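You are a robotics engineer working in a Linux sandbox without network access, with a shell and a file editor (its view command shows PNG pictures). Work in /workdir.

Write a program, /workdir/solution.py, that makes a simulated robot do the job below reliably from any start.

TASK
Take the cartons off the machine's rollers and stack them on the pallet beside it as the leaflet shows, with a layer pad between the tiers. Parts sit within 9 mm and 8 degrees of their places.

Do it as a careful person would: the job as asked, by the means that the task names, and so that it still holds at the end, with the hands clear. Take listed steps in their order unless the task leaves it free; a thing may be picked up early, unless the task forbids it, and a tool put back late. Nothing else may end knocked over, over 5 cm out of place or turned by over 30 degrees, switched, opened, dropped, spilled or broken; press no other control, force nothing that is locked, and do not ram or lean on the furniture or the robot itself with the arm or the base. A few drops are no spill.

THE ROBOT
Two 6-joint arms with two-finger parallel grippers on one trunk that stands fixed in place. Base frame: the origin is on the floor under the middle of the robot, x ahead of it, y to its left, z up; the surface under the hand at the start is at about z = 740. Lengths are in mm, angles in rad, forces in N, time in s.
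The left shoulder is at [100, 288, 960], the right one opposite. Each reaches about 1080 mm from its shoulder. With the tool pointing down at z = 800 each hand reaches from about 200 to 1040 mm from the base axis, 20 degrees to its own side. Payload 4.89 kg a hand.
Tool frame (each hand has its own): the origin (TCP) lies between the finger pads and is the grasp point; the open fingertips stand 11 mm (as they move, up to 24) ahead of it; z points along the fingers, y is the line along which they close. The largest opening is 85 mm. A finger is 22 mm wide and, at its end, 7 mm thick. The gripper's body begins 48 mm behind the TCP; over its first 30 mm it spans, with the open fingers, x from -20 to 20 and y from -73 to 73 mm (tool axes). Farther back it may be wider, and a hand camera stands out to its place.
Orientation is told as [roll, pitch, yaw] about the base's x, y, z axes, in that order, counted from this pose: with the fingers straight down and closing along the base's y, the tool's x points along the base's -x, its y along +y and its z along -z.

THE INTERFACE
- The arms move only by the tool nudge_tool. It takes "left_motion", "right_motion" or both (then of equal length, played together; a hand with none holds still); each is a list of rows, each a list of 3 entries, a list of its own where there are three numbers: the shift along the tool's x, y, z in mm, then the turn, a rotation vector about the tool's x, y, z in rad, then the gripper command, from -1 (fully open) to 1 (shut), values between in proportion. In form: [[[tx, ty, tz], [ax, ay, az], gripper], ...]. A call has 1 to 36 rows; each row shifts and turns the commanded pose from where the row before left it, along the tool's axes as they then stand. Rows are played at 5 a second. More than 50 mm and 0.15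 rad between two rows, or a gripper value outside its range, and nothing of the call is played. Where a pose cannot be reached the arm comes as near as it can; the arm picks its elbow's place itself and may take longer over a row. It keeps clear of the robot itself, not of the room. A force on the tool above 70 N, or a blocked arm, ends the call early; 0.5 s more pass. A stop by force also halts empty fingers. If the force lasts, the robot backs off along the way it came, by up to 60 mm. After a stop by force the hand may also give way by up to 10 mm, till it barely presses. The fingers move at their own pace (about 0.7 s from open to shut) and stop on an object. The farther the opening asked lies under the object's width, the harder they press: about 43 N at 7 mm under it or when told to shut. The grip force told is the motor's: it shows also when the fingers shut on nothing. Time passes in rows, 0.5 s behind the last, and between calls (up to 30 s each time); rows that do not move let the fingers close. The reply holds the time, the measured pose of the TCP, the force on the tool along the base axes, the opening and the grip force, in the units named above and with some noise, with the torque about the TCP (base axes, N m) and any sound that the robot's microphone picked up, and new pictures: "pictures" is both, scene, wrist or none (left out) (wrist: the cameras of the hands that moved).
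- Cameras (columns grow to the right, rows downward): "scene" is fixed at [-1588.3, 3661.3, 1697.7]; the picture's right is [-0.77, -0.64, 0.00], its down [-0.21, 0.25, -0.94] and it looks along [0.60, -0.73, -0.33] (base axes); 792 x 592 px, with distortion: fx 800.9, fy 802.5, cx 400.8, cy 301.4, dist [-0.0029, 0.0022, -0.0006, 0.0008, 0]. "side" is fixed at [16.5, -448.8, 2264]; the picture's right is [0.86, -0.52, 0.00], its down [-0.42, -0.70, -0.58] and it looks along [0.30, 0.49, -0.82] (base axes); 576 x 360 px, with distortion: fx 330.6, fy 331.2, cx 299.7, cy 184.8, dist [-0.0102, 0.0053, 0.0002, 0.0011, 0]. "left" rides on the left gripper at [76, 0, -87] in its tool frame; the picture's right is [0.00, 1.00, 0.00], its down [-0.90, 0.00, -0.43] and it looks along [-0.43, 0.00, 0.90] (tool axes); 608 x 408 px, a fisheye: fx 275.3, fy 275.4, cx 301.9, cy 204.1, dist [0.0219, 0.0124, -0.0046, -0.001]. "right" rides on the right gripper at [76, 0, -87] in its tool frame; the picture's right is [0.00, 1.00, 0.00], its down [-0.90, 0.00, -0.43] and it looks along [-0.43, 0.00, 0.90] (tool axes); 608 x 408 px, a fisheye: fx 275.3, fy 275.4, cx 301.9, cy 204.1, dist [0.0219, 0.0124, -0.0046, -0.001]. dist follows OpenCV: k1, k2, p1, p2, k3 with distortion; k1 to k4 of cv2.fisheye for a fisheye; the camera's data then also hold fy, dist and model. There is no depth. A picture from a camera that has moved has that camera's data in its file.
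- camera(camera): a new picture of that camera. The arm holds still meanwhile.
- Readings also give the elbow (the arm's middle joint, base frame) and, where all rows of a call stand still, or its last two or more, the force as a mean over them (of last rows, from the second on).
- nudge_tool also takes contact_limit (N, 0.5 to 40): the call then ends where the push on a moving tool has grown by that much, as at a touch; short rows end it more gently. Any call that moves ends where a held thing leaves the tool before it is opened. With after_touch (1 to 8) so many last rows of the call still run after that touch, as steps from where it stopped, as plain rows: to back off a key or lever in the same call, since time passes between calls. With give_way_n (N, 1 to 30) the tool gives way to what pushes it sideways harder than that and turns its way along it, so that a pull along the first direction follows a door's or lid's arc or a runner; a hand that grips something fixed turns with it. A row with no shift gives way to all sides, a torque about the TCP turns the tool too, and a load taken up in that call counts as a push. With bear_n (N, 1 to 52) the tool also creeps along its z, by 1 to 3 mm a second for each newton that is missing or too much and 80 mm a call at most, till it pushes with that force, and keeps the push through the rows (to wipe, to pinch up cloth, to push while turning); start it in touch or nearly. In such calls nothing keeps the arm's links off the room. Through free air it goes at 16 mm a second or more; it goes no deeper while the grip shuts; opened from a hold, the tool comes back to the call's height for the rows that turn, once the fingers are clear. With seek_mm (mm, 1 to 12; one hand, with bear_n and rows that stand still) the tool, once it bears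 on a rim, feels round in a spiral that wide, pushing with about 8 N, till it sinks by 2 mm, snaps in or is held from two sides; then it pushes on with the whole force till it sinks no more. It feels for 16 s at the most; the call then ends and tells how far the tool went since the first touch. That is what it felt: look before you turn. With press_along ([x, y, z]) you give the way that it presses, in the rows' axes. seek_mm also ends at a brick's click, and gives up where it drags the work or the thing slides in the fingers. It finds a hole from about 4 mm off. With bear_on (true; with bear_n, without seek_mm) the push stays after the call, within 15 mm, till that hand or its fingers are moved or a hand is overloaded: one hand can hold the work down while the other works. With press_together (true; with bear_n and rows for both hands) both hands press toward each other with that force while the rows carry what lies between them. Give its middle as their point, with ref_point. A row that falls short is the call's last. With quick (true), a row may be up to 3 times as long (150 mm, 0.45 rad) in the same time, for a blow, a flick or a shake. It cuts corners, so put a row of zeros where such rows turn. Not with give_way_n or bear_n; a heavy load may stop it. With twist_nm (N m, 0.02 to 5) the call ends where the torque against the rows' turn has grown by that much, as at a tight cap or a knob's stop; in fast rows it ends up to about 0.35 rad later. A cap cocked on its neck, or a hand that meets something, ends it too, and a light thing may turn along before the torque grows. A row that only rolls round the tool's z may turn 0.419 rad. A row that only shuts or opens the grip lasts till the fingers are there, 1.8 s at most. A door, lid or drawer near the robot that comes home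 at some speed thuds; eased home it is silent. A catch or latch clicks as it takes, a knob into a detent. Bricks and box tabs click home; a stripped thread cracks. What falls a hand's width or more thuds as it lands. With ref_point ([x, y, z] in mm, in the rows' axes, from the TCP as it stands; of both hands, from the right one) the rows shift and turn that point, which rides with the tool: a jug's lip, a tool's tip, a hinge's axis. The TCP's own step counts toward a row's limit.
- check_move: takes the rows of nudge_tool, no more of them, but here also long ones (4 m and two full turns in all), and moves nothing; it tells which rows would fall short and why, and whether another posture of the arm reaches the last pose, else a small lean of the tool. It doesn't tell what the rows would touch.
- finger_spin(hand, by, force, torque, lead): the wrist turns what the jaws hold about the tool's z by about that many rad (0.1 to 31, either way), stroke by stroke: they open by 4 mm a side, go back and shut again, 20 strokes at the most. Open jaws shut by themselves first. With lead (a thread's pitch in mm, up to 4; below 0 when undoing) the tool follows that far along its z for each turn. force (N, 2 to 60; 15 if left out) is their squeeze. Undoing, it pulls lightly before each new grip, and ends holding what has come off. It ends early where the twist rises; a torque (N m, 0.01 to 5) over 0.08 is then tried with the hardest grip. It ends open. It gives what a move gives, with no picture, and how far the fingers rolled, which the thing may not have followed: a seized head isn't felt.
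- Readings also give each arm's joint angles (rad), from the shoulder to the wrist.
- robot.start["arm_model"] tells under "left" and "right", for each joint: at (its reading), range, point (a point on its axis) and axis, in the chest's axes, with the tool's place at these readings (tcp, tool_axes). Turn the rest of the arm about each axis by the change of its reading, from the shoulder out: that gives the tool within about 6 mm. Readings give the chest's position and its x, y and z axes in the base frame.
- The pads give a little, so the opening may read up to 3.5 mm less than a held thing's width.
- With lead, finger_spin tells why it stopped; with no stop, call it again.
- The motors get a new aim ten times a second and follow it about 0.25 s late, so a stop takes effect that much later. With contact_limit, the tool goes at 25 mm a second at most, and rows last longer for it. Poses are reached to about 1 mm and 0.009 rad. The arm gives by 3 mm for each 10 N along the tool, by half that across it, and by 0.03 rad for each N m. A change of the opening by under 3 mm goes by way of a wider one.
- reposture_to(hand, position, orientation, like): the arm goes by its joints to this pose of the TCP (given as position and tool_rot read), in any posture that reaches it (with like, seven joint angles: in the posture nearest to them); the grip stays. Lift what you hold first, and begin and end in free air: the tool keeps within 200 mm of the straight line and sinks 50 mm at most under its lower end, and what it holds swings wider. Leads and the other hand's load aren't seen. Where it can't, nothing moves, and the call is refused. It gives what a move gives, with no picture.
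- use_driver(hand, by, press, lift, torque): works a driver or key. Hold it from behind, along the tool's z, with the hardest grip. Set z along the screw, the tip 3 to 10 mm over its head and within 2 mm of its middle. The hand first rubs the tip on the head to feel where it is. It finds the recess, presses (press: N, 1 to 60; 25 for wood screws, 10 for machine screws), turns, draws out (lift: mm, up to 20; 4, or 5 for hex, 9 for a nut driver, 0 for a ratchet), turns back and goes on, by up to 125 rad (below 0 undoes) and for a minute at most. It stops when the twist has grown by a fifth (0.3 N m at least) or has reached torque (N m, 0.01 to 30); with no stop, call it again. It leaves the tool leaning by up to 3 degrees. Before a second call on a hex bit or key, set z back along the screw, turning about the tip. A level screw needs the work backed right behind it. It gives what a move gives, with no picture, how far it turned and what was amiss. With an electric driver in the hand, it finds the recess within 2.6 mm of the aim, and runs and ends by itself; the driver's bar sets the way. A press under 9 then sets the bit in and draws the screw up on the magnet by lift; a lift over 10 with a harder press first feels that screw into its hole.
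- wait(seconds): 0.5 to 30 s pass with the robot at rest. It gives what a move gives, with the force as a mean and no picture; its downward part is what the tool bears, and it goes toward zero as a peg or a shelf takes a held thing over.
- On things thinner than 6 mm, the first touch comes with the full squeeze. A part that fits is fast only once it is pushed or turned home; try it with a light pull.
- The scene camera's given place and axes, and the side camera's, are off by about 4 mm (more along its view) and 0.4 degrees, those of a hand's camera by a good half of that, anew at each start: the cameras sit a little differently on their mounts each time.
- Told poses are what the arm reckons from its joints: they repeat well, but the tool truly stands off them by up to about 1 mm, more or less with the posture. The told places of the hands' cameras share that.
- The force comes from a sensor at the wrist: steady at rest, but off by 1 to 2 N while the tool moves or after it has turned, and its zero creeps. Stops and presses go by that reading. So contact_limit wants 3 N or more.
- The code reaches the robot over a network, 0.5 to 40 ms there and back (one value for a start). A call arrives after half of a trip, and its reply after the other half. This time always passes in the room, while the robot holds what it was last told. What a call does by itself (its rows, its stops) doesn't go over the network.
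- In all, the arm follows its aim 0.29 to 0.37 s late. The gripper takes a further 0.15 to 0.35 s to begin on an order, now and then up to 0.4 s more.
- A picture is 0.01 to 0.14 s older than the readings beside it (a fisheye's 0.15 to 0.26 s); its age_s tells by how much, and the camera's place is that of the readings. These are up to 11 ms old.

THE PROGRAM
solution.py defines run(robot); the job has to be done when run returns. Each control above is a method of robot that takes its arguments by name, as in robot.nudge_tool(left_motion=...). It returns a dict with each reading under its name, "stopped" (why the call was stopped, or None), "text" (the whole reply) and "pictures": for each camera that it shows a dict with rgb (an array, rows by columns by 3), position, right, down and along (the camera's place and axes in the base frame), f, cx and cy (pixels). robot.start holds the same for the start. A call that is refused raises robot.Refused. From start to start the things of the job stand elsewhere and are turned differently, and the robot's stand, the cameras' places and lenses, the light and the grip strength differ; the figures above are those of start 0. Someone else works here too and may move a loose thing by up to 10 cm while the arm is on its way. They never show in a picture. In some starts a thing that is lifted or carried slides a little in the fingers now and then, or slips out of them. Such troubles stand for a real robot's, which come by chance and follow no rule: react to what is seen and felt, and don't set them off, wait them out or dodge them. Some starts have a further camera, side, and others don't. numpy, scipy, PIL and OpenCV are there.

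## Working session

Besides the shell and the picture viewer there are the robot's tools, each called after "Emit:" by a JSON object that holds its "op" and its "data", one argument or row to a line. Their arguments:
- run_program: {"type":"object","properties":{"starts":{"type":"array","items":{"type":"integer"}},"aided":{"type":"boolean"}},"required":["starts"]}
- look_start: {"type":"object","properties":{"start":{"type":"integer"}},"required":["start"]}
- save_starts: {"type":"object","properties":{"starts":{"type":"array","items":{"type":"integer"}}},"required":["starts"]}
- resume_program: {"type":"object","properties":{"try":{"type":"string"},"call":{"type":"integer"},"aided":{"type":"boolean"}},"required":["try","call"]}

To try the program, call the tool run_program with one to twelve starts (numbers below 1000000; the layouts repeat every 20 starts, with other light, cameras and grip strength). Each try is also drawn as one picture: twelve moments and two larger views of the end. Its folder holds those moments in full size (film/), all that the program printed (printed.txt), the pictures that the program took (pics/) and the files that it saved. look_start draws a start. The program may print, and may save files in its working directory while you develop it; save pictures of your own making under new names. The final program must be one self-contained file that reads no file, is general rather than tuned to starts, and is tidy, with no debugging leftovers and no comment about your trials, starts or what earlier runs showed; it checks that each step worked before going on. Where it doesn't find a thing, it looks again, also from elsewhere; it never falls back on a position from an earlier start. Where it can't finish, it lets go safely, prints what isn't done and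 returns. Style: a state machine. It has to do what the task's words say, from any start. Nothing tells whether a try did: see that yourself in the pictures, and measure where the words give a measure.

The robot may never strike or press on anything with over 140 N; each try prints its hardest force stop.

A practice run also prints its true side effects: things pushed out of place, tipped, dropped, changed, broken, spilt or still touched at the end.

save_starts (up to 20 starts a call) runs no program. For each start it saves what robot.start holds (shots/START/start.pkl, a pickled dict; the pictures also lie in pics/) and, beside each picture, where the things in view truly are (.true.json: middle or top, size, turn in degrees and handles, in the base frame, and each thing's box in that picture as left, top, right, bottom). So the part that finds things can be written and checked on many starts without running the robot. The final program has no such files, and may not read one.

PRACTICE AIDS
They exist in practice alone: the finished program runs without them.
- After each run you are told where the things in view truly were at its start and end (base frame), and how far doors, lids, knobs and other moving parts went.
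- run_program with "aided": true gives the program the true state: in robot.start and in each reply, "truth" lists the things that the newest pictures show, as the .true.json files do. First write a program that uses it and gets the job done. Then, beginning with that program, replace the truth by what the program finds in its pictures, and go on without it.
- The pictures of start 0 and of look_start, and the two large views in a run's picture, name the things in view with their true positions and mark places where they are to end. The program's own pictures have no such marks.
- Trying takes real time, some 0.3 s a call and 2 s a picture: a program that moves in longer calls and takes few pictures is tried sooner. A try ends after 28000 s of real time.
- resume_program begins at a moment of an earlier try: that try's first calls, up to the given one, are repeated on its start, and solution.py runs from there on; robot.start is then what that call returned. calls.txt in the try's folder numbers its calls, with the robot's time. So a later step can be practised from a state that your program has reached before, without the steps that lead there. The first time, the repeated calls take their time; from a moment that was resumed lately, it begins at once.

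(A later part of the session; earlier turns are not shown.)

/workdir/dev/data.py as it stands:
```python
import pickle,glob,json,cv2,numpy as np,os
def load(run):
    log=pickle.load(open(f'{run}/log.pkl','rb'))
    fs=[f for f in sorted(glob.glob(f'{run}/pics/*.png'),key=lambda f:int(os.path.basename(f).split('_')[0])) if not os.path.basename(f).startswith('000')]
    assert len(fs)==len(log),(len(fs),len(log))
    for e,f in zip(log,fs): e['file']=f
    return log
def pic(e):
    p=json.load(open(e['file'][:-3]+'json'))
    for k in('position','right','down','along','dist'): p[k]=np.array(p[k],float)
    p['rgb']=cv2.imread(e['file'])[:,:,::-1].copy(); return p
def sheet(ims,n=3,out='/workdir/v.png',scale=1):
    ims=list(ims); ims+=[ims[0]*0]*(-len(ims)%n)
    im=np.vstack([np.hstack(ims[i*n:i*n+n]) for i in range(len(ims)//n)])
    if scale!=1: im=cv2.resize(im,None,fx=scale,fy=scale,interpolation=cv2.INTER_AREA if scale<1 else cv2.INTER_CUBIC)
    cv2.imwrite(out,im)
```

```bash
cd /workdir; cat src/g_job.py
```

```text
# ---------------------------------------------------------------- the job


class State(enum.Enum):
    FIND_PALLET = enum.auto()
    SURVEY = enum.auto()
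    CHOOSE = enum.auto()
    APPROACH = enum.auto()
    GRASP = enum.auto()
    CARRY = enum.auto()
    SET_DOWN = enum.auto()
    RELEASE = enum.auto()
    INSPECT = enum.auto()
    CHECK_LAYER = enum.auto()
    SEARCH = enum.auto()
    DRAG = enum.auto()
    RECOVER = enum.auto()
    FINISH = enum.auto()
    DONE = enum.auto()


# How often the states that may repeat are allowed to run.
LIMITS = {State.SURVEY: 3, State.CHOOSE: 140, State.CARRY: 110, State.SEARCH: 25, State.DRAG: 8, State.RECOVER: 16}


class Job:
    """The state machine. Each state is the method of its name, and returns the next state."""

    def __init__(self, robot):
        self.robot = robot
        self.left, self.right = Arm(robot, 'left'), Arm(robot, 'right')
        self.arm = self.left        # the arm at work; the other one waits at home
        self.world = self.plan = self.trouble = None
        self.checked = None         # how many parts were in their places when a whole layer was last looked at

    def run(self):
        state, visits = State.FIND_PALLET, collections.Counter()
        while state is not State.DONE:
            visits[state] += 1
            if visits[state] > LIMITS.get(state, np.inf):
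                state = self.give_up('it took too many attempts')
            try:
                state = getattr(self, state.name.lower())()
            except Dropped:
                print(f'The {self.plan.part.shape.name} slipped out of the fingers.')
                self.arm.holding, self.plan.part.lost = False, True
                self.plan.part.frame = self.arm.tool @ self.plan.hold
                state = State.RECOVER
            except (Blocked, self.robot.Refused) as reason:
                print(f'The {self.arm.name} arm stopped: {reason}')
                state = State.DONE if state is State.FINISH else State.RECOVER

    def give_up(self, reason):
        self.trouble = reason
        return State.FINISH

    # ---- ways of getting about

    def way_to(self, tool):
        """A way for the empty hand over all that stands about; high enough for whatever is not found yet."""
        world, points = self.world, hand_points(OPEN)
        if len(world.others()) == sum(NEEDED.values()):
            return route(self.arm.tool, [stance(tool)], points, Relief(world.obstacles(), 14), 25) + [tool]
        anywhere = Box((-240, -575, 600), (195, 720, 860), world.origin)
        return route(self.arm.tool, [stance(tool)], points, Relief(world.obstacles() + [anywhere], 40), 70)

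    def park(self):
        arm = self.arm
        arm.aim_fingers(OPEN)
        if distance(arm.tool, arm.home) > 10:
            rise = shifted(arm.tool, max(1040 - arm.tool[2, 3], 0) * UP)
            arm.move([rise, *tool_pose(np.linspace(stance(rise), stance(arm.home), 5)[1:])])

    def use(self, arm):
        if arm is not self.arm:
            self.park()
            self.arm = arm

    def look_at(self, targets, range_, angles=((0, 0),)):
        """Pictures of each target from each of these yaws and leans, as far as the arm can take them."""
        views = []
        self.arm.aim_fingers(OPEN)
        for target, (yaw, lean) in itertools.product(targets, angles):
            way = self.way_to(viewpoint(self.arm, target, range_, yaw, lean))
            if self.arm.reaches(way[3::4] + way[-1:]):
                self.arm.move(way)
                views.append(self.arm.look())
        if not views:
            raise Blocked('it could not get to a place to look from')
        return views

    # ---- finding things

    def find_pallet(self):
        pallet = find_pallet([arm.view(self.robot.start) for arm in (self.left, self.right)])
        self.use(self.right)
        for x, y in ((560, -80), (720, -80), (450, 100)):
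            if pallet is None:
                self.arm.move([tool_pose([x, y, 1100, 0, 0, 0])])
                pallet = find_pallet([self.arm.look()])
        if pallet is None:
            return self.give_up('the pallet was not found')
        self.world = World(pallet)
        for arm in (self.left, self.right):
            arm.move_in(pallet[1, 3])
        return State.SURVEY

    def calibrate_camera(self):
        """Learn from the pallet how this hand's camera sits and sees colours, and where the pallet exactly is."""
        top = [self.world.at(0, 0, PALLET_Z)]
        views = self.look_at(top, 340) + self.look_at(top, 270, ((1.5, 0), (-1.5, 0), (0, 0)))
        self.arm.mount, pallet = calibrate(views, self.world.pallet.frame)
        self.arm.wood += Fit(PALLET, [Evidence(view, PALLET) for view in views]).warmth(pallet)
        self.world = World(pallet)

    def survey(self):
        """Calibrate both cameras, and find the pads and the cartons. What is not seen counts as lost."""
        self.use(self.right)
        self.calibrate_camera()
        pad_views = self.look_at([self.world.at(x, -300, TABLE_Z) for x in (-110, 90)], 340)
        self.use(self.left)
        self.calibrate_camera()
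        world, views = self.world, []
        any(world.survey([PAD], pad_views, world.at(-20, -300, 0), (190, 180)) for _ in range(3))
        for spots in (((-120, 270), (60, 270), (60, 410), (-120, 410)), ((-30, 230), (-30, 450), (-30, 340))):
            views += self.look_at([world.at(x, y, 840) for x, y in spots], 230)
            if any(world.survey([BROWN, WHITE], views, world.at(-20, 340, 0), (160, 165)) for _ in range(2)):
                break
        for shape, needed in NEEDED.items():
            for _ in range(needed - sum(part.shape is shape for part in world.parts)):
                world.parts.append(Part(shape, pose(world.at(-20, -300 if shape is PAD else 340, ROLLERS_Z))))
                world.parts[-1].lost = True
        return State.CHOOSE

    def verify(self, views, centre, radius, but=None):
        """Follow the parts in sight round the centre. Tells whether any is lost because it isn't where it was."""
        world, missed = self.world, False
        for part in sorted(world.others(but), key=lambda part: -part.frame[2, 3]):
            near = np.linalg.norm((place(part.frame) - centre)[:2]) < radius
            if near and not world.covered(part) and world.in_sight(part, views):
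                frame = world.follow(part, views)
                if frame is None:
                    part.lost = missed = True
                else:
                    part.frame = frame
        return missed

    def search(self):
        """Look for a lost part from four sides: round where it was last known, then all over the table."""
        world = self.world
        first = next(part for part in world.parts if part.lost)
        last = world.local(first.frame)[:2]
        sweep = sorted(grid((-110, 80), (-420, -210, 0, 210, 400, 590)), key=lambda spot: np.hypot(*(spot - last)))
        for x, y in [last] + sweep:
            self.use(self.arm if abs(y) < 90 else self.left if y > 0 else self.right)
            centre = world.at(x, y, 0)
            centre[2] = Relief(world.blocks(), 40).rise(pose(centre), np.zeros((1, 3))).clip(TABLE_Z, 900) + 10
            views = self.look_at([centre], 210, ((1.5, 0.3), (0, 0.3), (0, -0.4), (-1.5, 0.3)))
            for _ in range(8):
                found = self.find_lost(views, centre)
                if not self.verify(views, centre, 180) and not found:
                    break
            if not first.lost:
                self.checked = None
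                return State.CHOOSE
        return self.give_up(f'a {first.shape.name} was not found')

    def find_lost(self, views, centre):
        """Find one of the lost parts in these views. Tells whether there was one."""
        lost = [part for part in self.world.parts if part.lost]
        finds = [self.world.search(shape, views, centre, (135, 135))
                 for shape in NEEDED if any(part.shape is shape for part in lost)]
        if not any(finds):
            return False
        _, found = max(filter(None, finds), key=lambda find: find[0])
        part = min((part for part in lost if part.shape is found.shape), key=lambda part: part.error(found.frame))
        part.frame, part.lost = found.frame, False
        return True

    # ---- deciding

    def choose(self):
        """Decide which part to move next, and where to."""
        world = self.world
        if any(part.lost for part in world.parts):
            return State.SEARCH
        shape, free, settled = world.progress()
        layer_done = shape is None or len(free) == (1 if shape is PAD else 4)
        if layer_done and settled and self.checked != len(settled):
            self.checked = len(settled)
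            return State.CHECK_LAYER
        if shape is None:
            return State.FINISH
        self.plan = next(filter(None, self.options(shape, free, settled)), None)
        if self.plan:
            return State.APPROACH
        doubtful = [part for part in world.parts if part not in settled and world.stray(part) and part.misses < 4]
        for part in doubtful:
            part.lost, part.misses = True, part.misses + 1
        return State.SEARCH if doubtful else self.give_up(f'no {shape.name} can be taken and laid')

    def options(self, shape, free, settled):
        """Plans, or None where there is none, from the most to the least useful."""
        world = self.world
        movable = sorted((part for part in world.parts if not world.burdened(part)), key=lambda part: -part.frame[2, 3])
        loose = [part for part in movable if part not in settled]
        strays = [part for part in loose if world.stray(part)]
        supply = sorted((part for part in loose if part.shape is shape),
                        key=lambda part: abs(world.local(part.frame)[1]) + 0.2 * part.frame[0, 3])
        for part in strays:
            ready = part.shape is shape and not any(other is not part and world.over_pallet(other) and
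                                                    other.frame[2, 3] > part.frame[2, 3] + 5 for other in strays)
            for planner in self.planners([part]):
                yield planner.plan(planner.slots(free), 0.55) if ready else None
                yield planner.plan_spare()
            for method in (Planner.plan_on_end, Planner.plan_aside, Planner.plan_drag):
                yield from map(method, self.planners([part]))
        yield from map(Planner.plan_spare, self.planners(world.beside(strays, loose)))
        if not any(map(world.over_pallet, strays)):
            yield from (planner.plan(planner.slots(free), 0.55) for planner in self.planners(supply))
            for method in (Planner.plan_spare, Planner.plan_drag):
                yield from map(method, self.planners(supply))
        yield from map(Planner.plan_spare, self.planners(world.beside(strays + supply, movable)))

    def planners(self, parts):
        """For each part, a planner for each arm that may get to it, the nearer one first. That arm is put to work."""
        for part in parts:
            y = self.world.local(part.frame)[1]
            for arm in (self.right, self.left) if part.shape is PAD or y < -120 else (self.left, self.right):
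                if part.frame[1, 3] * arm.side > -300:
                    self.use(arm)
                    yield Planner(self.world, arm, part)

    # ---- moving one part

    def approach(self):
        """Hover over the part, look at it closely, and correct the grasp."""
        arm, plan, part = self.arm, self.plan, self.plan.part
        arm.aim_fingers(plan.opening)
        arm.move(self.way_to(backed_off(plan.pick, HOVER)))
        view = arm.look()
        frame = self.world.follow(part, [view])
        if frame is None and part.misses < 2:
            part.lost, part.misses = True, part.misses + 1
            return State.CHOOSE
        if frame is not None:
            moved, part.frame = part.error(frame), frame
            if moved > 4 and part.misses < 4:
                part.misses += 0.5
                return State.CHOOSE
        if self.verify([view], place(part.frame), 110, but=part):
            return State.CHOOSE
        plan.pick = part.frame @ inverse(plan.hold)
        return State.DRAG if plan.shifts else State.GRASP

    def grasp(self):
        arm, plan, part = self.arm, self.plan, self.plan.part
        arm.move([backed_off(plan.pick, 55)])
        if arm.move([plan.pick], touch=6) and distance(arm.tool, plan.pick) > 2.5:
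            return self.abandon_grasp(f'The fingers touched something on the way to the {part.shape.name}.')
        arm.set_fingers(0)
        if abs(arm.opening - plan.width) > 4.5:
            return self.abandon_grasp(f'The fingers did not close on the {part.shape.name}.')
        arm.holding = True
        change = self.measure_hold()
        if part.misses < 3 and (change is None or change > (7 if part.flat() else 20)):
            return self.abandon_grasp(f'The {part.shape.name} does not sit in the fingers as planned.')
        part.misses = 0
        return State.CARRY

    def abandon_grasp(self, message):
        print(message)
        arm, part = self.arm, self.plan.part
        arm.holding, part.lost, part.misses = False, True, part.misses + 1
        part.failures.append(self.plan.pick)
        if arm.command > 0.9:
            arm.set_fingers(max(self.plan.opening, arm.opening + 6))
        arm.move([backed_off(arm.tool, HOVER)], step=25)
        return State.CHOOSE

    def measure_hold(self):
        """See how the part sits in the fingers. Tells how far that has changed, or None if it can't be seen."""
        plan, part = self.plan, self.plan.part
        view = self.arm.look()
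        frame = self.world.follow_in_hand(part, view, [plan.hold, plan.planned_hold])
        if frame is None:
            return None
        hold = inverse(view.tool) @ frame
        change = mismatch(hold, plan.hold, part.shape.symmetry, 55)
        plan.hold, part.frame = hold, frame
        return change

    def legs(self, entry):
        """The legs of the way to the target, shifted by entry. Each is a list of stances of the tool."""
        plan, world = self.plan, self.world
        here, put = stance(self.arm.tool), stance(plan.put)
        start, end = world.local(self.arm.tool @ plan.hold), world.local(plan.target)
        over = put + np.r_[entry, 0, 0, 0]
        if np.abs(end[:2]).max() > 100 or plan.part.shape is PAD or start[1] < 150:
            return [[over]]
        # The carton crosses the gap to the pallet end first, so that it could not fall into it.
        yaws = put[5] + wrap(yaw_of(world.origin) + np.pi / 2 - yaw_of(plan.target), np.pi) + np.pi * np.arange(-1, 2)
        yaw = min(yaws, key=lambda yaw: abs(yaw - here[5]) + abs(yaw - put[5]) + 0.2 * abs(yaw + 1))
        offset = level(0, 0, 0, yaw - put[5])[:2, :2] @ (place(plan.put) - place(plan.target))[:2]
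        lane = end[0] + 8 * np.sign(end[0])
        edge, inside = (np.r_[world.at(lane, y, 0)[:2] + offset, put[2:5], yaw] for y in (215, max(end[1], 25)))
        edge[2] = ROLLERS_Z
        return [[edge], [inside, over]]

    def carry(self):
        """Carry the part to its target, low over the ground, and check after each leg that it hasn't slid."""
        arm, plan = self.arm, self.plan
        planner = Planner(self.world, arm, plan.part)
        plan.target = planner.retarget(plan, keep=plan.setbacks < 6)
        relief = Relief(planner.blocks, 8)
        legs = self.legs(planner.entry(plan))
        for leg in legs:
            margin = 28 if leg is legs[-1] else 18
            points = np.r_[hand_points(plan.width), apply(plan.hold, plan.part.shape.hull)]
            way = route(arm.tool, leg, points, relief, margin)
            if not arm.reaches(way[3::4] + way[-1:]):
                way = route(arm.tool, [stance(plan.put)], points, relief, margin)
            arm.move(way, step=33)
            change = self.measure_hold()
            if (change is None or change > 3) and plan.setbacks < 9:
                print(f'The {plan.part.shape.name} has slid in the fingers.')
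                plan.setbacks += 1
                return State.CARRY
        return State.SET_DOWN

    def set_down(self):
        """Lower the part till it is felt to stand."""
        arm, plan = self.arm, self.plan
        put = plan.put
        above = shifted(put, Planner(self.world, arm, plan.part).entry(plan))
        way = [shifted(above, height * UP) for height in (arm.tool[2, 3] - put[2, 3], 9)]
        touched = arm.move(way + [shifted(put, 5 * UP), shifted(put, -9 * UP)], touch=5)
        early = arm.tool[2, 3] - put[2, 3]
        if touched and early > 3.5 and plan.setbacks < 8:
            print(f'The {plan.part.shape.name} touched {early:.0f} mm early.')
            plan.setbacks += 2
            arm.move([shifted(arm.tool, 15 * UP)], step=15)
            self.measure_hold()
            return State.CARRY
        return State.RELEASE

    def release(self):
        arm, plan, part = self.arm, self.plan, self.plan.part
        part.frame = arm.tool @ plan.hold
        if part.error(plan.target) < 10:
            part.frame = plan.target
        opening = Planner(self.world, arm, part).put_opening(arm.tool, part.frame, plan.width)
        arm.holding = False
        arm.set_fingers(opening or plan.width + 6)
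        arm.move([backed_off(arm.tool, 45), backed_off(arm.tool, HOVER + 10)], step=25)
        part.layings += self.world.over_pallet(part)
        return State.INSPECT

    def inspect(self):
        """See where the part has come to lie, and whether its neighbours are still in their places."""
        part, view = self.plan.part, self.arm.look()
        self.verify([view], place(part.frame), 125)
        part.lost = part.lost or not part.flat() or not self.world.in_sight(part, [view])
        return State.CHOOSE

    def check_layer(self):
        """Look at a finished layer as a whole before anything goes on top."""
        top = max(part.frame[2, 3] + part.shape.half[2] for part in self.world.progress()[2])
        centre = self.world.at(0, 0, top)
        self.verify(self.look_at([centre], 220), centre, 125)
        return State.CHOOSE

    # ---- trouble and the end

    def drag(self):
        """Draw a hemmed-in carton clear with the fingertips on its top."""
        arm, plan, part = self.arm, self.plan, self.plan.part
        part.lost = True
        part.failures.append(shifted(plan.pick, plan.shifts[-1]))
        arm.move([shifted(plan.pick, 25 * UP)], step=25)
        if arm.move([shifted(plan.pick, -15 * UP)], touch=4) and distance(arm.tool, plan.pick) < 13:
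            arm.wipe([shifted(arm.tool, shift) for shift in plan.shifts], 9)
            part.frame = plan.target
        arm.move([shifted(arm.tool, HOVER * UP)], step=25)
        return State.CHOOSE

    def recover(self):
        """After a drop or a stop: get the hand clear, then go on from what is seen."""
        arm = self.arm
        if self.world is None:
            return self.give_up('the arm was stopped')
        if arm.retreat is not None:
            retreat, arm.retreat = arm.retreat, None
            arm.move([retreat], step=25)
        rise = shifted(arm.tool, (25 if arm.holding else 70) * UP)
        homeward = (place(arm.home) - place(rise)) / max(distance(arm.home, rise), 100)
        escape = next((tool for tool in shifted(rise, np.outer((0, 40, 100), homeward)) if arm.reaches([tool])), None)
        if escape is None:
            arm.swing_home()
        else:
            arm.move([escape], step=25)
        if not arm.holding:
            return State.CHOOSE if self.world.parts else State.SURVEY
        self.measure_hold()
        self.plan.setbacks += 3
        return State.CARRY

    def finish(self):
        """Say how it stands, put down what is still held, and take the hand away."""
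        arm = self.arm
        if self.trouble:
            done = len(self.world.progress()[2]) if self.world else 0
            print(f'Not done, because {self.trouble}: only {done} of the 12 cartons and 2 pads are in their places.')
        else:
            print('The stack is built.')
        if arm.holding:
            arm.holding = False
            arm.move([shifted(arm.tool, (TABLE_Z + 20 - arm.tool[2, 3]) * UP)], touch=5)
            arm.set_fingers(self.plan.width + 10)
            arm.move([backed_off(arm.tool, HOVER)], step=25)
        self.park()
        return State.DONE


def run(robot):
    Job(robot).run()
```

```bash
cd /workdir; cat dev/lib.py dev/build.py dev/drops.py dev/bench_search.py dev/show.sh; ls dev runs
```

```text
import sys,glob,time; sys.path.insert(0,'/workdir/dev')
for f in sorted(glob.glob('/workdir/src/[a-z]_*.py')): exec(compile(open(f).read(),f,'exec'))
from data import load,pic,sheet
def toolof(e):
    T=pose(e['p']); T[:3,:3]=e['R']; return T
def viewof(e,mount=np.eye(4)): return View(pic(e),toolof(e),e['open'],mount,e.get('wood',0.13))
def shapeof(t): return {'small brown carton':BROWN,'small white carton':WHITE,'layer pad':PAD,'small pallet':PALLET}[t['name']]
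def poseof(t):
    s=shapeof(t); c=list(t['centre'])
    if s is PAD: c[2]=t['foot_top_z'][0]+1.5
    return level(*c,np.radians(t['yaw']+(90 if s is PALLET else 0)))
def draw(v,items,k=2,mask=True):
    im=v.rgb[:,:,::-1].astype(np.uint8).copy()
    if mask: im[~cv2.resize(v.clear.astype(np.uint8),(608,408),interpolation=0).astype(bool),0]=140
    im=cv2.resize(im,None,fx=k,fy=k,interpolation=cv2.INTER_CUBIC)
    for it in items:
        s,T=it[:2]; ev=Evidence(v,s,*it[2:3]); loc=ev.local(T[None]); cl,w=ev.lines(loc,0.8)
        px=v.pixels(apply(loc[0],s.line_points.reshape(-1,3))).reshape(-1,4,2)
        for p,c,ww in zip(px,cl[0],w[0]):
            if ww>0: cv2.polylines(im,[((p+.5)*k*16-8).astype(np.int32)],False,(0,255,0) if c>.45 else (0,255,255) if c>.25 else (0,0,255),1,cv2.LINE_AA,4)
    return im
SH={s.name:s for s in (BROWN,WHITE,PAD)}
def V(L,i):
    v=viewof(L[i],L[i]['mount']); v.index=i; return v
def worldof(e):
    W=World(e["pallet"])
    for n,f,l in e['parts']:
        W.parts.append(Part(SH[n],f)); W.parts[-1].lost=l
    return W
def near(e,shape,p):
    return min([t for t in e['truth'] if t['name']!='leaflet' and shapeof(t) is shape],key=lambda t:np.linalg.norm(np.array(t['centre'])-p))
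np.set_printoptions(precision=1,suppress=True,linewidth=170)
import glob,sys
s=''.join(open(f).read() for f in sorted(glob.glob('/workdir/src/[a-z]_*.py')))
for x in sys.argv[1:]: s+=open(f'/workdir/dev/{x}.py').read()
open('/workdir/solution.py','w').write(s); compile(s,'s','exec'); print(s.count('\n'),'lines')

# forced drops (dev only)
import os
_R = np.random.default_rng(int(time.time() * 1000) % 100000 + os.getpid())
H = np.pi / 2
SCEN = {  # pallet (x, y): {settled count: (x, y, yaw, lean)}
    (635, -32): {1: (0, 131, 0, 0), 6: (-20, 158, 0, 0), 10: (0, -128, 0, 0), 12: (-130, 0, H, 0)},
    (535, -32): {2: (-138, 349, 0, 0), 7: (20, 131, 0, 0), 11: (128, 0, H, 0), 13: (0, 95, 0, 0)},
    (735, -32): {3: (0, 0, 0, 0.8), 4: (0, -130, 0.3, 0), 8: (0, 131, 0, 0), 12: (10, -95, 0, 0)},
    (635, -132): {0: (30, 104, 0, 0), 5: (-95, 0, H, 0), 9: (20, -60, 0.4, 0.3), 11: (-30, 131, 0, 0)},
}
DONE_DROPS = set()
def HOOK(job, st):
    if st is not State.CARRY: return None
    w, arm, plan = job.world, job.arm, job.plan
    n = len([p for p in w.progress()[2] if p is not plan.part])
    if n in DONE_DROPS or np.abs(w.local(plan.target)[:2]).max() > 100: return None
    key = min(SCEN, key=lambda k: np.linalg.norm(place(w.origin)[:2] - k))
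    relief = Relief(w.obstacles(plan.part), 4); points = np.r_[hand_points(plan.width + 10), apply(plan.hold, plan.part.shape.hull)]
    if np.linalg.norm(place(w.origin)[:2] - key) < 20:
        if n not in SCEN[key]: return None
        x, y, yaw, lean = SCEN[key][n]
        opts = [level(*w.at(x, y, 700), yaw + k * np.pi) @ pose(turn=(0, lean, 0)) @ inverse(plan.hold) for k in (0, 1)]
        goal = min(opts, key=lambda t: abs(yaw_of(t) + 0.4))
    else:
        if 'random' not in DEV: DEV['random'] = set(_R.choice(14, 5, replace=False).tolist())
        if n not in DEV['random']: return None
        legs = job.legs(np.zeros(3)); start = tool_pose(legs[0][-1]) if len(legs) > 1 else arm.tool
        way = route(start, legs[-1], points, relief, 28); goal = way[int(_R.uniform(0.25, 0.9) * len(way))]
        goal = shifted(goal @ pose(turn=(0, _R.uniform(-0.5, 0.5), 0)), (0, 0, 0))
    DONE_DROPS.add(n)
    arm.move(route(arm.tool, [stance(goal)], points, relief, 18), step=33)
    low = relief.rest(arm.tool[None], points)[0]
    if np.linalg.norm(place(w.origin)[:2] - key) < 20: arm.move([shifted(low, 3 * UP)], touch=5)
    note('FORCED DROP', n, desc(Part(plan.part.shape, arm.tool @ plan.hold)))
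    arm.holding = False; arm.set_fingers(plan.width + 10); arm.holding = True
    raise Dropped
# every search group: lost parts that are truly there; also removes one known carton
exec(open('/workdir/dev/lib.py').read())
def tc(t):
    c=np.array(t['centre'],float)
    if shapeof(t) is PAD and t['tilt']<3: c[2]=t['foot_top_z'][0]+1.5
    return c
for r in sys.argv[1:]:
    L=load(r); S=[i for i,e in enumerate(L) if e['tag']=='SEARCH']; groups=[]; seen=set()
    for i in S:
        y=yaw_of(toolof(L[i]))
        if groups and groups[-1][-1]==i-1 and len(groups[-1])<4 and y<1: groups[-1].append(i)
        else: groups.append([i])
    for g in groups:
        e=L[g[0]]; W=worldof(e); vs=[V(L,i) for i in g]
        # point looked at
        A=np.zeros((3,3)); b=np.zeros(3)
        for v in vs:
            d=v.tool[:3,:3]@unit(np.array([-0.16,0,0.99])); M=np.eye(3)-np.outer(d,d); A+=M; b+=M@place(v.frame)
        if len(g)<3: continue
        c=np.linalg.solve(A,b)
        T={}
        for i in g:
            for t in L[i]['truth']:
                if t['name'] not in('leaflet','small pallet'): T[tuple(t['centre'])]=t
        for shape in NEEDED:
            if not any(p.lost and p.shape is shape for p in W.parts): continue
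            unk=[t for t in T.values() if shapeof(t) is shape and all(np.linalg.norm(tc(t)-place(p.frame))>8 for p in W.others()) and np.abs(tc(t)-c)[:2].max()<150]
            key=(tuple(np.round(c[:2]/30)),tuple(tuple(np.round(tc(t)/5)) for t in unk))
            if key in seen: continue
            seen.add(key); t0=time.time(); f=W.search(shape,vs,c,(135,135))
            if f:
                t=min([t for t in T.values() if shapeof(t) is shape],key=lambda t:np.linalg.norm(tc(t)-place(f[1].frame)))
                err=np.linalg.norm(tc(t)-place(f[1].frame)); dt=np.degrees(tilt_of(f[1].frame))-t['tilt']
                res='%s %.1f/%.2f err %.1f tilt %d%+.0f'%('ok ' if err<5 and abs(dt)<7 else 'BAD',f[0],W.fresh_fit(shape,vs).clarity(f[1].frame)[0],err,t['tilt'],dt)
            else: res='MISS' if unk else 'none'
            print(r[5:],g[0],len(g),shape.name[:5],W.local(pose(c))[:2].round(),[(W.local(pose(tc(t))).round().tolist(),t['tilt']) for t in unk],res,'%.0fs'%(time.time()-t0),flush=True)
#!/bin/bash
# show.sh RUN T0 T1 : the log between two times, without routine lines
awk -v a=$2 -v b=$3 '$1+0>=a && $1+0<=b' runs/$1/out.txt | grep -v "follow \[[0-9, ]*\] \(brown\|white\|pad\)" | grep -v "^ *[0-9.]* \(CHOOSE\|APPROACH\|GRASP\|CARRY\|SET_DOWN\|RELEASE\|INSPECT\|SEARCH\) call" | grep -v "^ *[0-9.]*   \(dz\|target\)" | cut -c1-${4:-200}
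dev:
aided.py
base.py
bench_follow.py
bench_hold.py
bench_search.py
bench_survey.py
bh.sh
build.py
cam.py
crops.py
data.py
drops.py
ed.py
events.py
leaf.py
leafsheet.py
lib.py
mounts.pkl
scenarios.py
show.sh
sim_plan.py
withleaf.py
wrap.py

runs:
002_start13
003_start13
004_start18
004_start5
005_start4
006_start13
006_start19
006_start4
006_start9
007_start4
008_start0
008_start13
008_start14
008_start19
008_start3
008_start9
009_start5
010_start19
011_start100
011_start104
011_start105
011_start109
012_start0
012_start1
012_start2
012_start3
012_start4
012_start6
012_start7
012_start8
012_start9
013_start110
013_start111
013_start112
013_start114
014_start112
015_start115
015_start116
015_start117
015_start119
015_start132
016_start119
017_start134
017_start135
017_start137
017_start139
018_start139
019_start120
019_start123
019_start154
019_start155
019_start157
019_start159
```

```bash
cd /workdir; cat dev/ed.py dev/wrap.py dev/bh.sh; export OMP_NUM_THREADS=1; (time python3 dev/bench_search.py runs/019_start157 runs/019_start155 > /tmp/bs_a0.txt) 2>&1 | grep real & (python3 dev/bench_search.py runs/019_start159 runs/019_start154 runs/019_start120 runs/019_start123 > /tmp/bs_b0.txt); wait; cat /tmp/bs_a0.txt /tmp/bs_b0.txt | cut -c1-170
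```

```text
class Ed:
    def __init__(s,p): s.p='/workdir/'+p; s.t=open(s.p).read()
    def rep(s,a,b): assert s.t.count(a)==1,(s.t.count(a),a); s.t=s.t.replace(a,b); return s
    def cut(s,a,b,new):
        i=s.t.index(a); j=s.t.index(b,i+1) if b else len(s.t); s.t=s.t[:i]+new+s.t[j:]; return s
    def save(s): open(s.p,'w').write(s.t)


# ======================= DEV WRAPPER =======================
import pickle, time, builtins, traceback
DEV = dict(log=[], t=0.0, truth=None, job=None, state='', n=0, t0=time.process_time())
np.set_printoptions(precision=1, suppress=True, linewidth=170)
def note(*a): builtins.print('%6.1f' % DEV['t'], *a, file=open('out.txt', 'a'))
def print(*a): builtins.print('%6.1f' % DEV['t'], *a); note('>>', *a)
def tshape(t): return {'small brown carton': BROWN, 'small white carton': WHITE, 'layer pad': PAD}.get(t['name'])
def tcentre(t):
    c = np.array(t['centre'], float)
    if tshape(t) is PAD and t['tilt'] < 3: c[2] = t['foot_top_z'][0] + 1.5
    return c
def terr(shape, frame):
    ts = [t for t in DEV['truth'] or [] if tshape(t) is shape]
    if not ts: return ''
    t = min(ts, key=lambda t: np.linalg.norm(tcentre(t) - place(frame)))
    return 'err %s yaw %.1f tilt %.0f/%.0f' % (place(frame) - tcentre(t), np.degrees(wrap(yaw_of(frame) - np.radians(t['yaw']), shape.symmetry)), np.degrees(tilt_of(frame)), t['tilt'])
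def desc(part):
    return '%s %s yaw %.0f tilt %.0f' % (part.shape.name[:5], DEV['job'].world.local(part.frame), np.degrees(yaw_of(part.frame)), np.degrees(tilt_of(part.frame)))
class Spy:
    def __init__(s, r): s.r = r; s.start = r.start; s.Refused = r.Refused
    def __getattr__(s, k):
        def f(**kw):
            r = getattr(s.r, k)(**kw); DEV['n'] += 1
            if 't' in r: DEV['t'] = r['t']
            if k == 'camera': DEV['truth'] = r.get('truth')
            if r.get('stopped') and 'as was asked' not in r['stopped']: note('STOPPED', r['stopped'])
            if k == 'check_move' and 'fall short' in r['text']: note('CHECK', r['text'][:200].replace('\n', ' '))
            for l in r.get('text', '').split('\n'):
                if 'heard' in l or 'leant' in l or 'touch' in l and 'as was asked' not in l: note('SOUND', l[:100])
            return r
        return f
def patch(cls, name):
    def deco(f):
        old = getattr(cls, name); setattr(cls, name, lambda s, *a, **k: f(old, s, *a, **k))
    return deco
@patch(Arm, 'look')
def _(old, s):
    v = old(s); j = DEV['job']; v.index = len(DEV['log'])
    DEV['log'].append(dict(tag=DEV['state'], hand=s.name, p=place(s.tool), R=s.tool[:3, :3], open=s.opening, truth=DEV['truth'], t=DEV['t'], call=DEV['n'], mount=s.mount,
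        pallet=j.world and j.world.pallet.frame, wood=s.wood, parts=[(p.shape.name, p.frame, p.lost) for p in j.world.parts] if j.world else [],
        held=(j.world.parts.index(j.plan.part), j.plan.hold) if s.holding else None))
    return v
@patch(World, 'follow')
def _(old, s, part, views):
    r = old(s, part, views)
    if r is None: note('  follow', [v.index for v in views], 'NONE', desc(part), 'cl %.2f/%.0f' % s.fit(part.shape, views, part).clarity(part.frame), terr(part.shape, part.frame))
    else: note('  follow', [v.index for v in views], desc(Part(part.shape, r)), 'moved %.1f' % part.error(r), 'cl %.2f/%.0f' % s.fit(part.shape, views, part).clarity(r), terr(part.shape, r))
    return r
@patch(World, 'search')
def _(old, s, shape, views, *a):
    r = old(s, shape, views, *a)
    note('  search', [v.index for v in views], shape.name, r and ('%.1f' % r[0], desc(r[1]), 'cl %.2f/%.0f' % s.fresh_fit(shape, views).clarity(r[1].frame), terr(shape, r[1].frame)))
    return r
@patch(Job, 'measure_hold')
def _(old, s):
    r = old(s); p = s.plan
    note('  hold', len(DEV['log']) - 1, r and round(r, 1), place(p.hold), 'pitch %.1f' % np.degrees(np.arcsin(p.hold[2, 0])), terr(p.part.shape, p.part.frame))
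    return r
for st in State:
    if st is State.DONE: continue
    @patch(Job, st.name.lower())
    def _(old, s, st=st):
        DEV['state'] = st.name; note(st.name, 'call', DEV['n'], 'cpu %.0f' % (time.process_time() - DEV['t0']))
        if 'HOOK' in globals():
            r = HOOK(s, st)
            if r: return r
        r = old(s)
        if st is State.SURVEY: note('  mounts', *[(place(a.mount), 1000 * turn_between(np.eye(4), a.mount)) for a in (s.left, s.right)], 'pallet', place(s.world.pallet.frame), '%.2f' % np.degrees(yaw_of(s.world.pallet.frame)), 'wood %.2f %.2f' % (s.left.wood, s.right.wood))
        if r is State.APPROACH:
            p = s.plan; note('  plan', p.arm.name, desc(p.part), 'hold', place(p.hold), 'open', p.opening, 'lean %.2f %.2f yaw %.2f %.2f' % (lean_of(p.pick), lean_of(p.put), yaw_of(p.pick), yaw_of(p.put)), '->', desc(Part(p.part.shape, p.target)), *p.shifts)
        if st is State.CARRY and r is State.SET_DOWN: note('  target', desc(Part(s.plan.part.shape, s.plan.target)), 'lean %.2f' % lean_of(s.plan.put))
        if st is State.SET_DOWN: note('  dz %.1f' % (s.arm.tool[2, 3] - s.plan.put[2, 3]))
        if r is State.DONE or st is State.SEARCH: pickle.dump(DEV['log'], open('log.pkl', 'wb'))
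        return r
def run(robot):
    DEV['job'] = Job(Spy(robot))
    try:
        j = DEV['job']; j.run()
        if j.world and 'LEAF' in globals():
            DEV['state'] = 'LEAF'; j.use(j.right); j.arm.move([viewpoint(j.arm, j.world.at(290, -290, 873), 300, 0, 0.65)]); j.arm.look()
    except Exception: note(traceback.format_exc()); raise
    finally: pickle.dump(DEV['log'], open('log.pkl', 'wb'))
export OMP_NUM_THREADS=1
python3 dev/bench_hold.py runs/011_start100 runs/011_start105 runs/013_start110 runs/011_start104 > /tmp/a.txt 2>&1 &
python3 dev/bench_hold.py runs/011_start109 runs/013_start111 runs/013_start114 > /tmp/b.txt 2>&1; wait; cat /tmp/a.txt /tmp/b.txt
real	3m25.738s
019_start157 22 4 brown [ -1. 130.] [([2.0, 132.0, 764.0], 0)] ok  45.6/0.64 err 1.2 tilt 0+0 8s
019_start157 27 4 brown [-177.  103.] [([-164.0, 121.0, 764.0], 0)] ok  56.3/0.67 err 0.9 tilt 0+0 9s
019_start157 42 4 brown [ -5. 273.] [([-27.0, 299.0, 816.0], 0)] ok  48.1/0.62 err 1.1 tilt 0+0 9s
019_start157 64 4 brown [-21. 158.] [([-15.0, 126.0, 774.0], 90)] BAD 8.1/0.47 err 40.1 tilt 90+7 8s
019_start157 69 4 brown [-18. 125.] [([-15.0, 126.0, 774.0], 90)] ok  16.1/0.60 err 1.5 tilt 90+3 9s
019_start157 74 4 brown [-178.  105.] [([-31.0, 132.0, 774.0], 68)] BAD 10.3/0.41 err 42.9 tilt 68+31 9s
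019_start157 78 4 brown [-110.  209.] [([-31.0, 132.0, 774.0], 68)] BAD 14.1/0.54 err 4.7 tilt 68+14 8s
019_start157 82 4 brown [-110.   -1.] [([-31.0, 132.0, 774.0], 68)] MISS 8s
019_start157 86 3 brown [ 76. 210.] [([-31.0, 132.0, 774.0], 68)] MISS 7s
019_start157 89 4 brown [59. 22.] [([-31.0, 132.0, 774.0], 68)] MISS 8s
019_start157 93 4 brown [-112.  399.] [] none 8s
019_start157 97 4 brown [-111. -209.] [] none 7s
019_start157 101 4 brown [ 75. 399.] [] none 7s
019_start157 105 4 brown [  73. -210.] [] none 7s
019_start157 109 4 brown [-112.  589.] [] none 7s
019_start157 113 4 brown [-111. -419.] [] none 6s
019_start157 117 4 brown [ 73. 589.] [] none 6s
019_start157 121 4 brown [  67. -416.] [] none 6s
019_start155 16 4 brown [ 20. 114.] [([29.0, 139.0, 765.0], 90)] ok  20.8/0.56 err 1.1 tilt 90-1 8s
019_start155 21 4 brown [-177.  106.] [([-164.0, 120.0, 765.0], 90)] BAD 20.8/0.57 err 1.3 tilt 90+90 7s
019_start155 30 4 brown [-82. 611.] [([-83.0, 611.0, 795.0], 90)] ok  22.1/0.56 err 0.7 tilt 90+0 6s
019_start155 69 4 brown [-97.   1.] [([-181.0, -1.0, 764.0], 180)] ok  22.0/0.56 err 1.9 tilt 180-2 8s
019_start155 84 4 brown [ 73. 611.] [([77.0, 610.0, 795.0], 90)] ok  23.0/0.57 err 0.8 tilt 90+0 7s
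019_start155 118 4 pad [ 20. -58.] [([23.0, -58.0, 878.0], 0)] ok  37.7/0.70 err 0.1 tilt 0+0 6s
019_start155 135 4 white [-32. 133.] [([-27.0, 132.0, 769.0], 22)] ok  36.6/0.56 err 0.8 tilt 22-0 9s
019_start155 140 4 white [-179.  106.] [([-84.0, 131.0, 769.0], 26)] ok  26.6/0.44 err 1.6 tilt 26+4 9s
019_start155 154 4 white [-86. 131.] [([-84.0, 131.0, 769.0], 26)] ok  26.0/0.47 err 1.7 tilt 26+3 9s
019_start159 26 4 brown [-137.  347.] [([-135.0, 323.0, 817.0], 90)] BAD 17.1/0.54 err 1.2 tilt 90+89 7s
019_start159 31 4 brown [-138.  306.] [([-134.0, 310.0, 817.0], 90)] BAD 20.1/0.56 err 0.8 tilt 90+89 8s
019_start159 37 4 brown [-86. 465.] [([-105.0, 375.0, 865.0], 90)] ok  13.8/0.55 err 1.7 tilt 90-0 7s
019_start159 46 4 brown [-41. 609.] [([-38.0, 608.0, 795.0], 90)] ok  25.5/0.52 err 1.2 tilt 90-0 7s
019_start159 77 4 brown [-20. 429.] [([-23.0, 463.0, 816.0], 0)] ok  33.7/0.58 err 0.1 tilt 0+0 9s
019_start159 88 4 brown [ 17. 130.] [([21.0, 134.0, 773.0], 13)] ok  36.1/0.56 err 1.5 tilt 13+0 9s
019_start159 93 4 brown [-178.  104.] [] none 8s
019_start159 97 4 brown [-111.  209.] [([21.0, 134.0, 773.0], 13)] ok  32.6/0.57 err 2.0 tilt 13-1 9s
019_start154 31 4 brown [-26.  28.] [([20.0, -0.0, 847.0], 33)] ok  25.7/0.65 err 0.4 tilt 33-1 9s
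019_start154 45 4 pad [  69. -233.] [([119.0, -278.0, 742.0], 0)] ok  37.5/0.70 err 0.3 tilt 0+0 4s
019_start154 52 4 pad [ -11. -134.] [([12.0, -171.0, 773.0], 13)] BAD 31.5/0.66 err 8.9 tilt 13-0 5s
019_start154 79 4 brown [-13. 140.] [([3.0, 131.0, 764.0], 0)] ok  38.8/0.63 err 0.4 tilt 0+0 9s
019_start154 84 4 brown [-177.  105.] [([-164.0, 122.0, 764.0], 0)] ok  48.2/0.60 err 0.5 tilt 0+0 9s
019_start154 115 4 white [ -15. -106.] [([7.0, -131.0, 760.0], 180)] ok  19.2/0.62 err 3.3 tilt 180-2 8sTraceback (most recent call last):
  File "/workdir/dev/bench_search.py", line 32, in <module>
    t=min([t for t in T.values() if shapeof(t) is shape],key=lambda t:np.linalg.norm(tc(t)-place(f[1].frame)))
ValueError: min() iterable argument is empty
```

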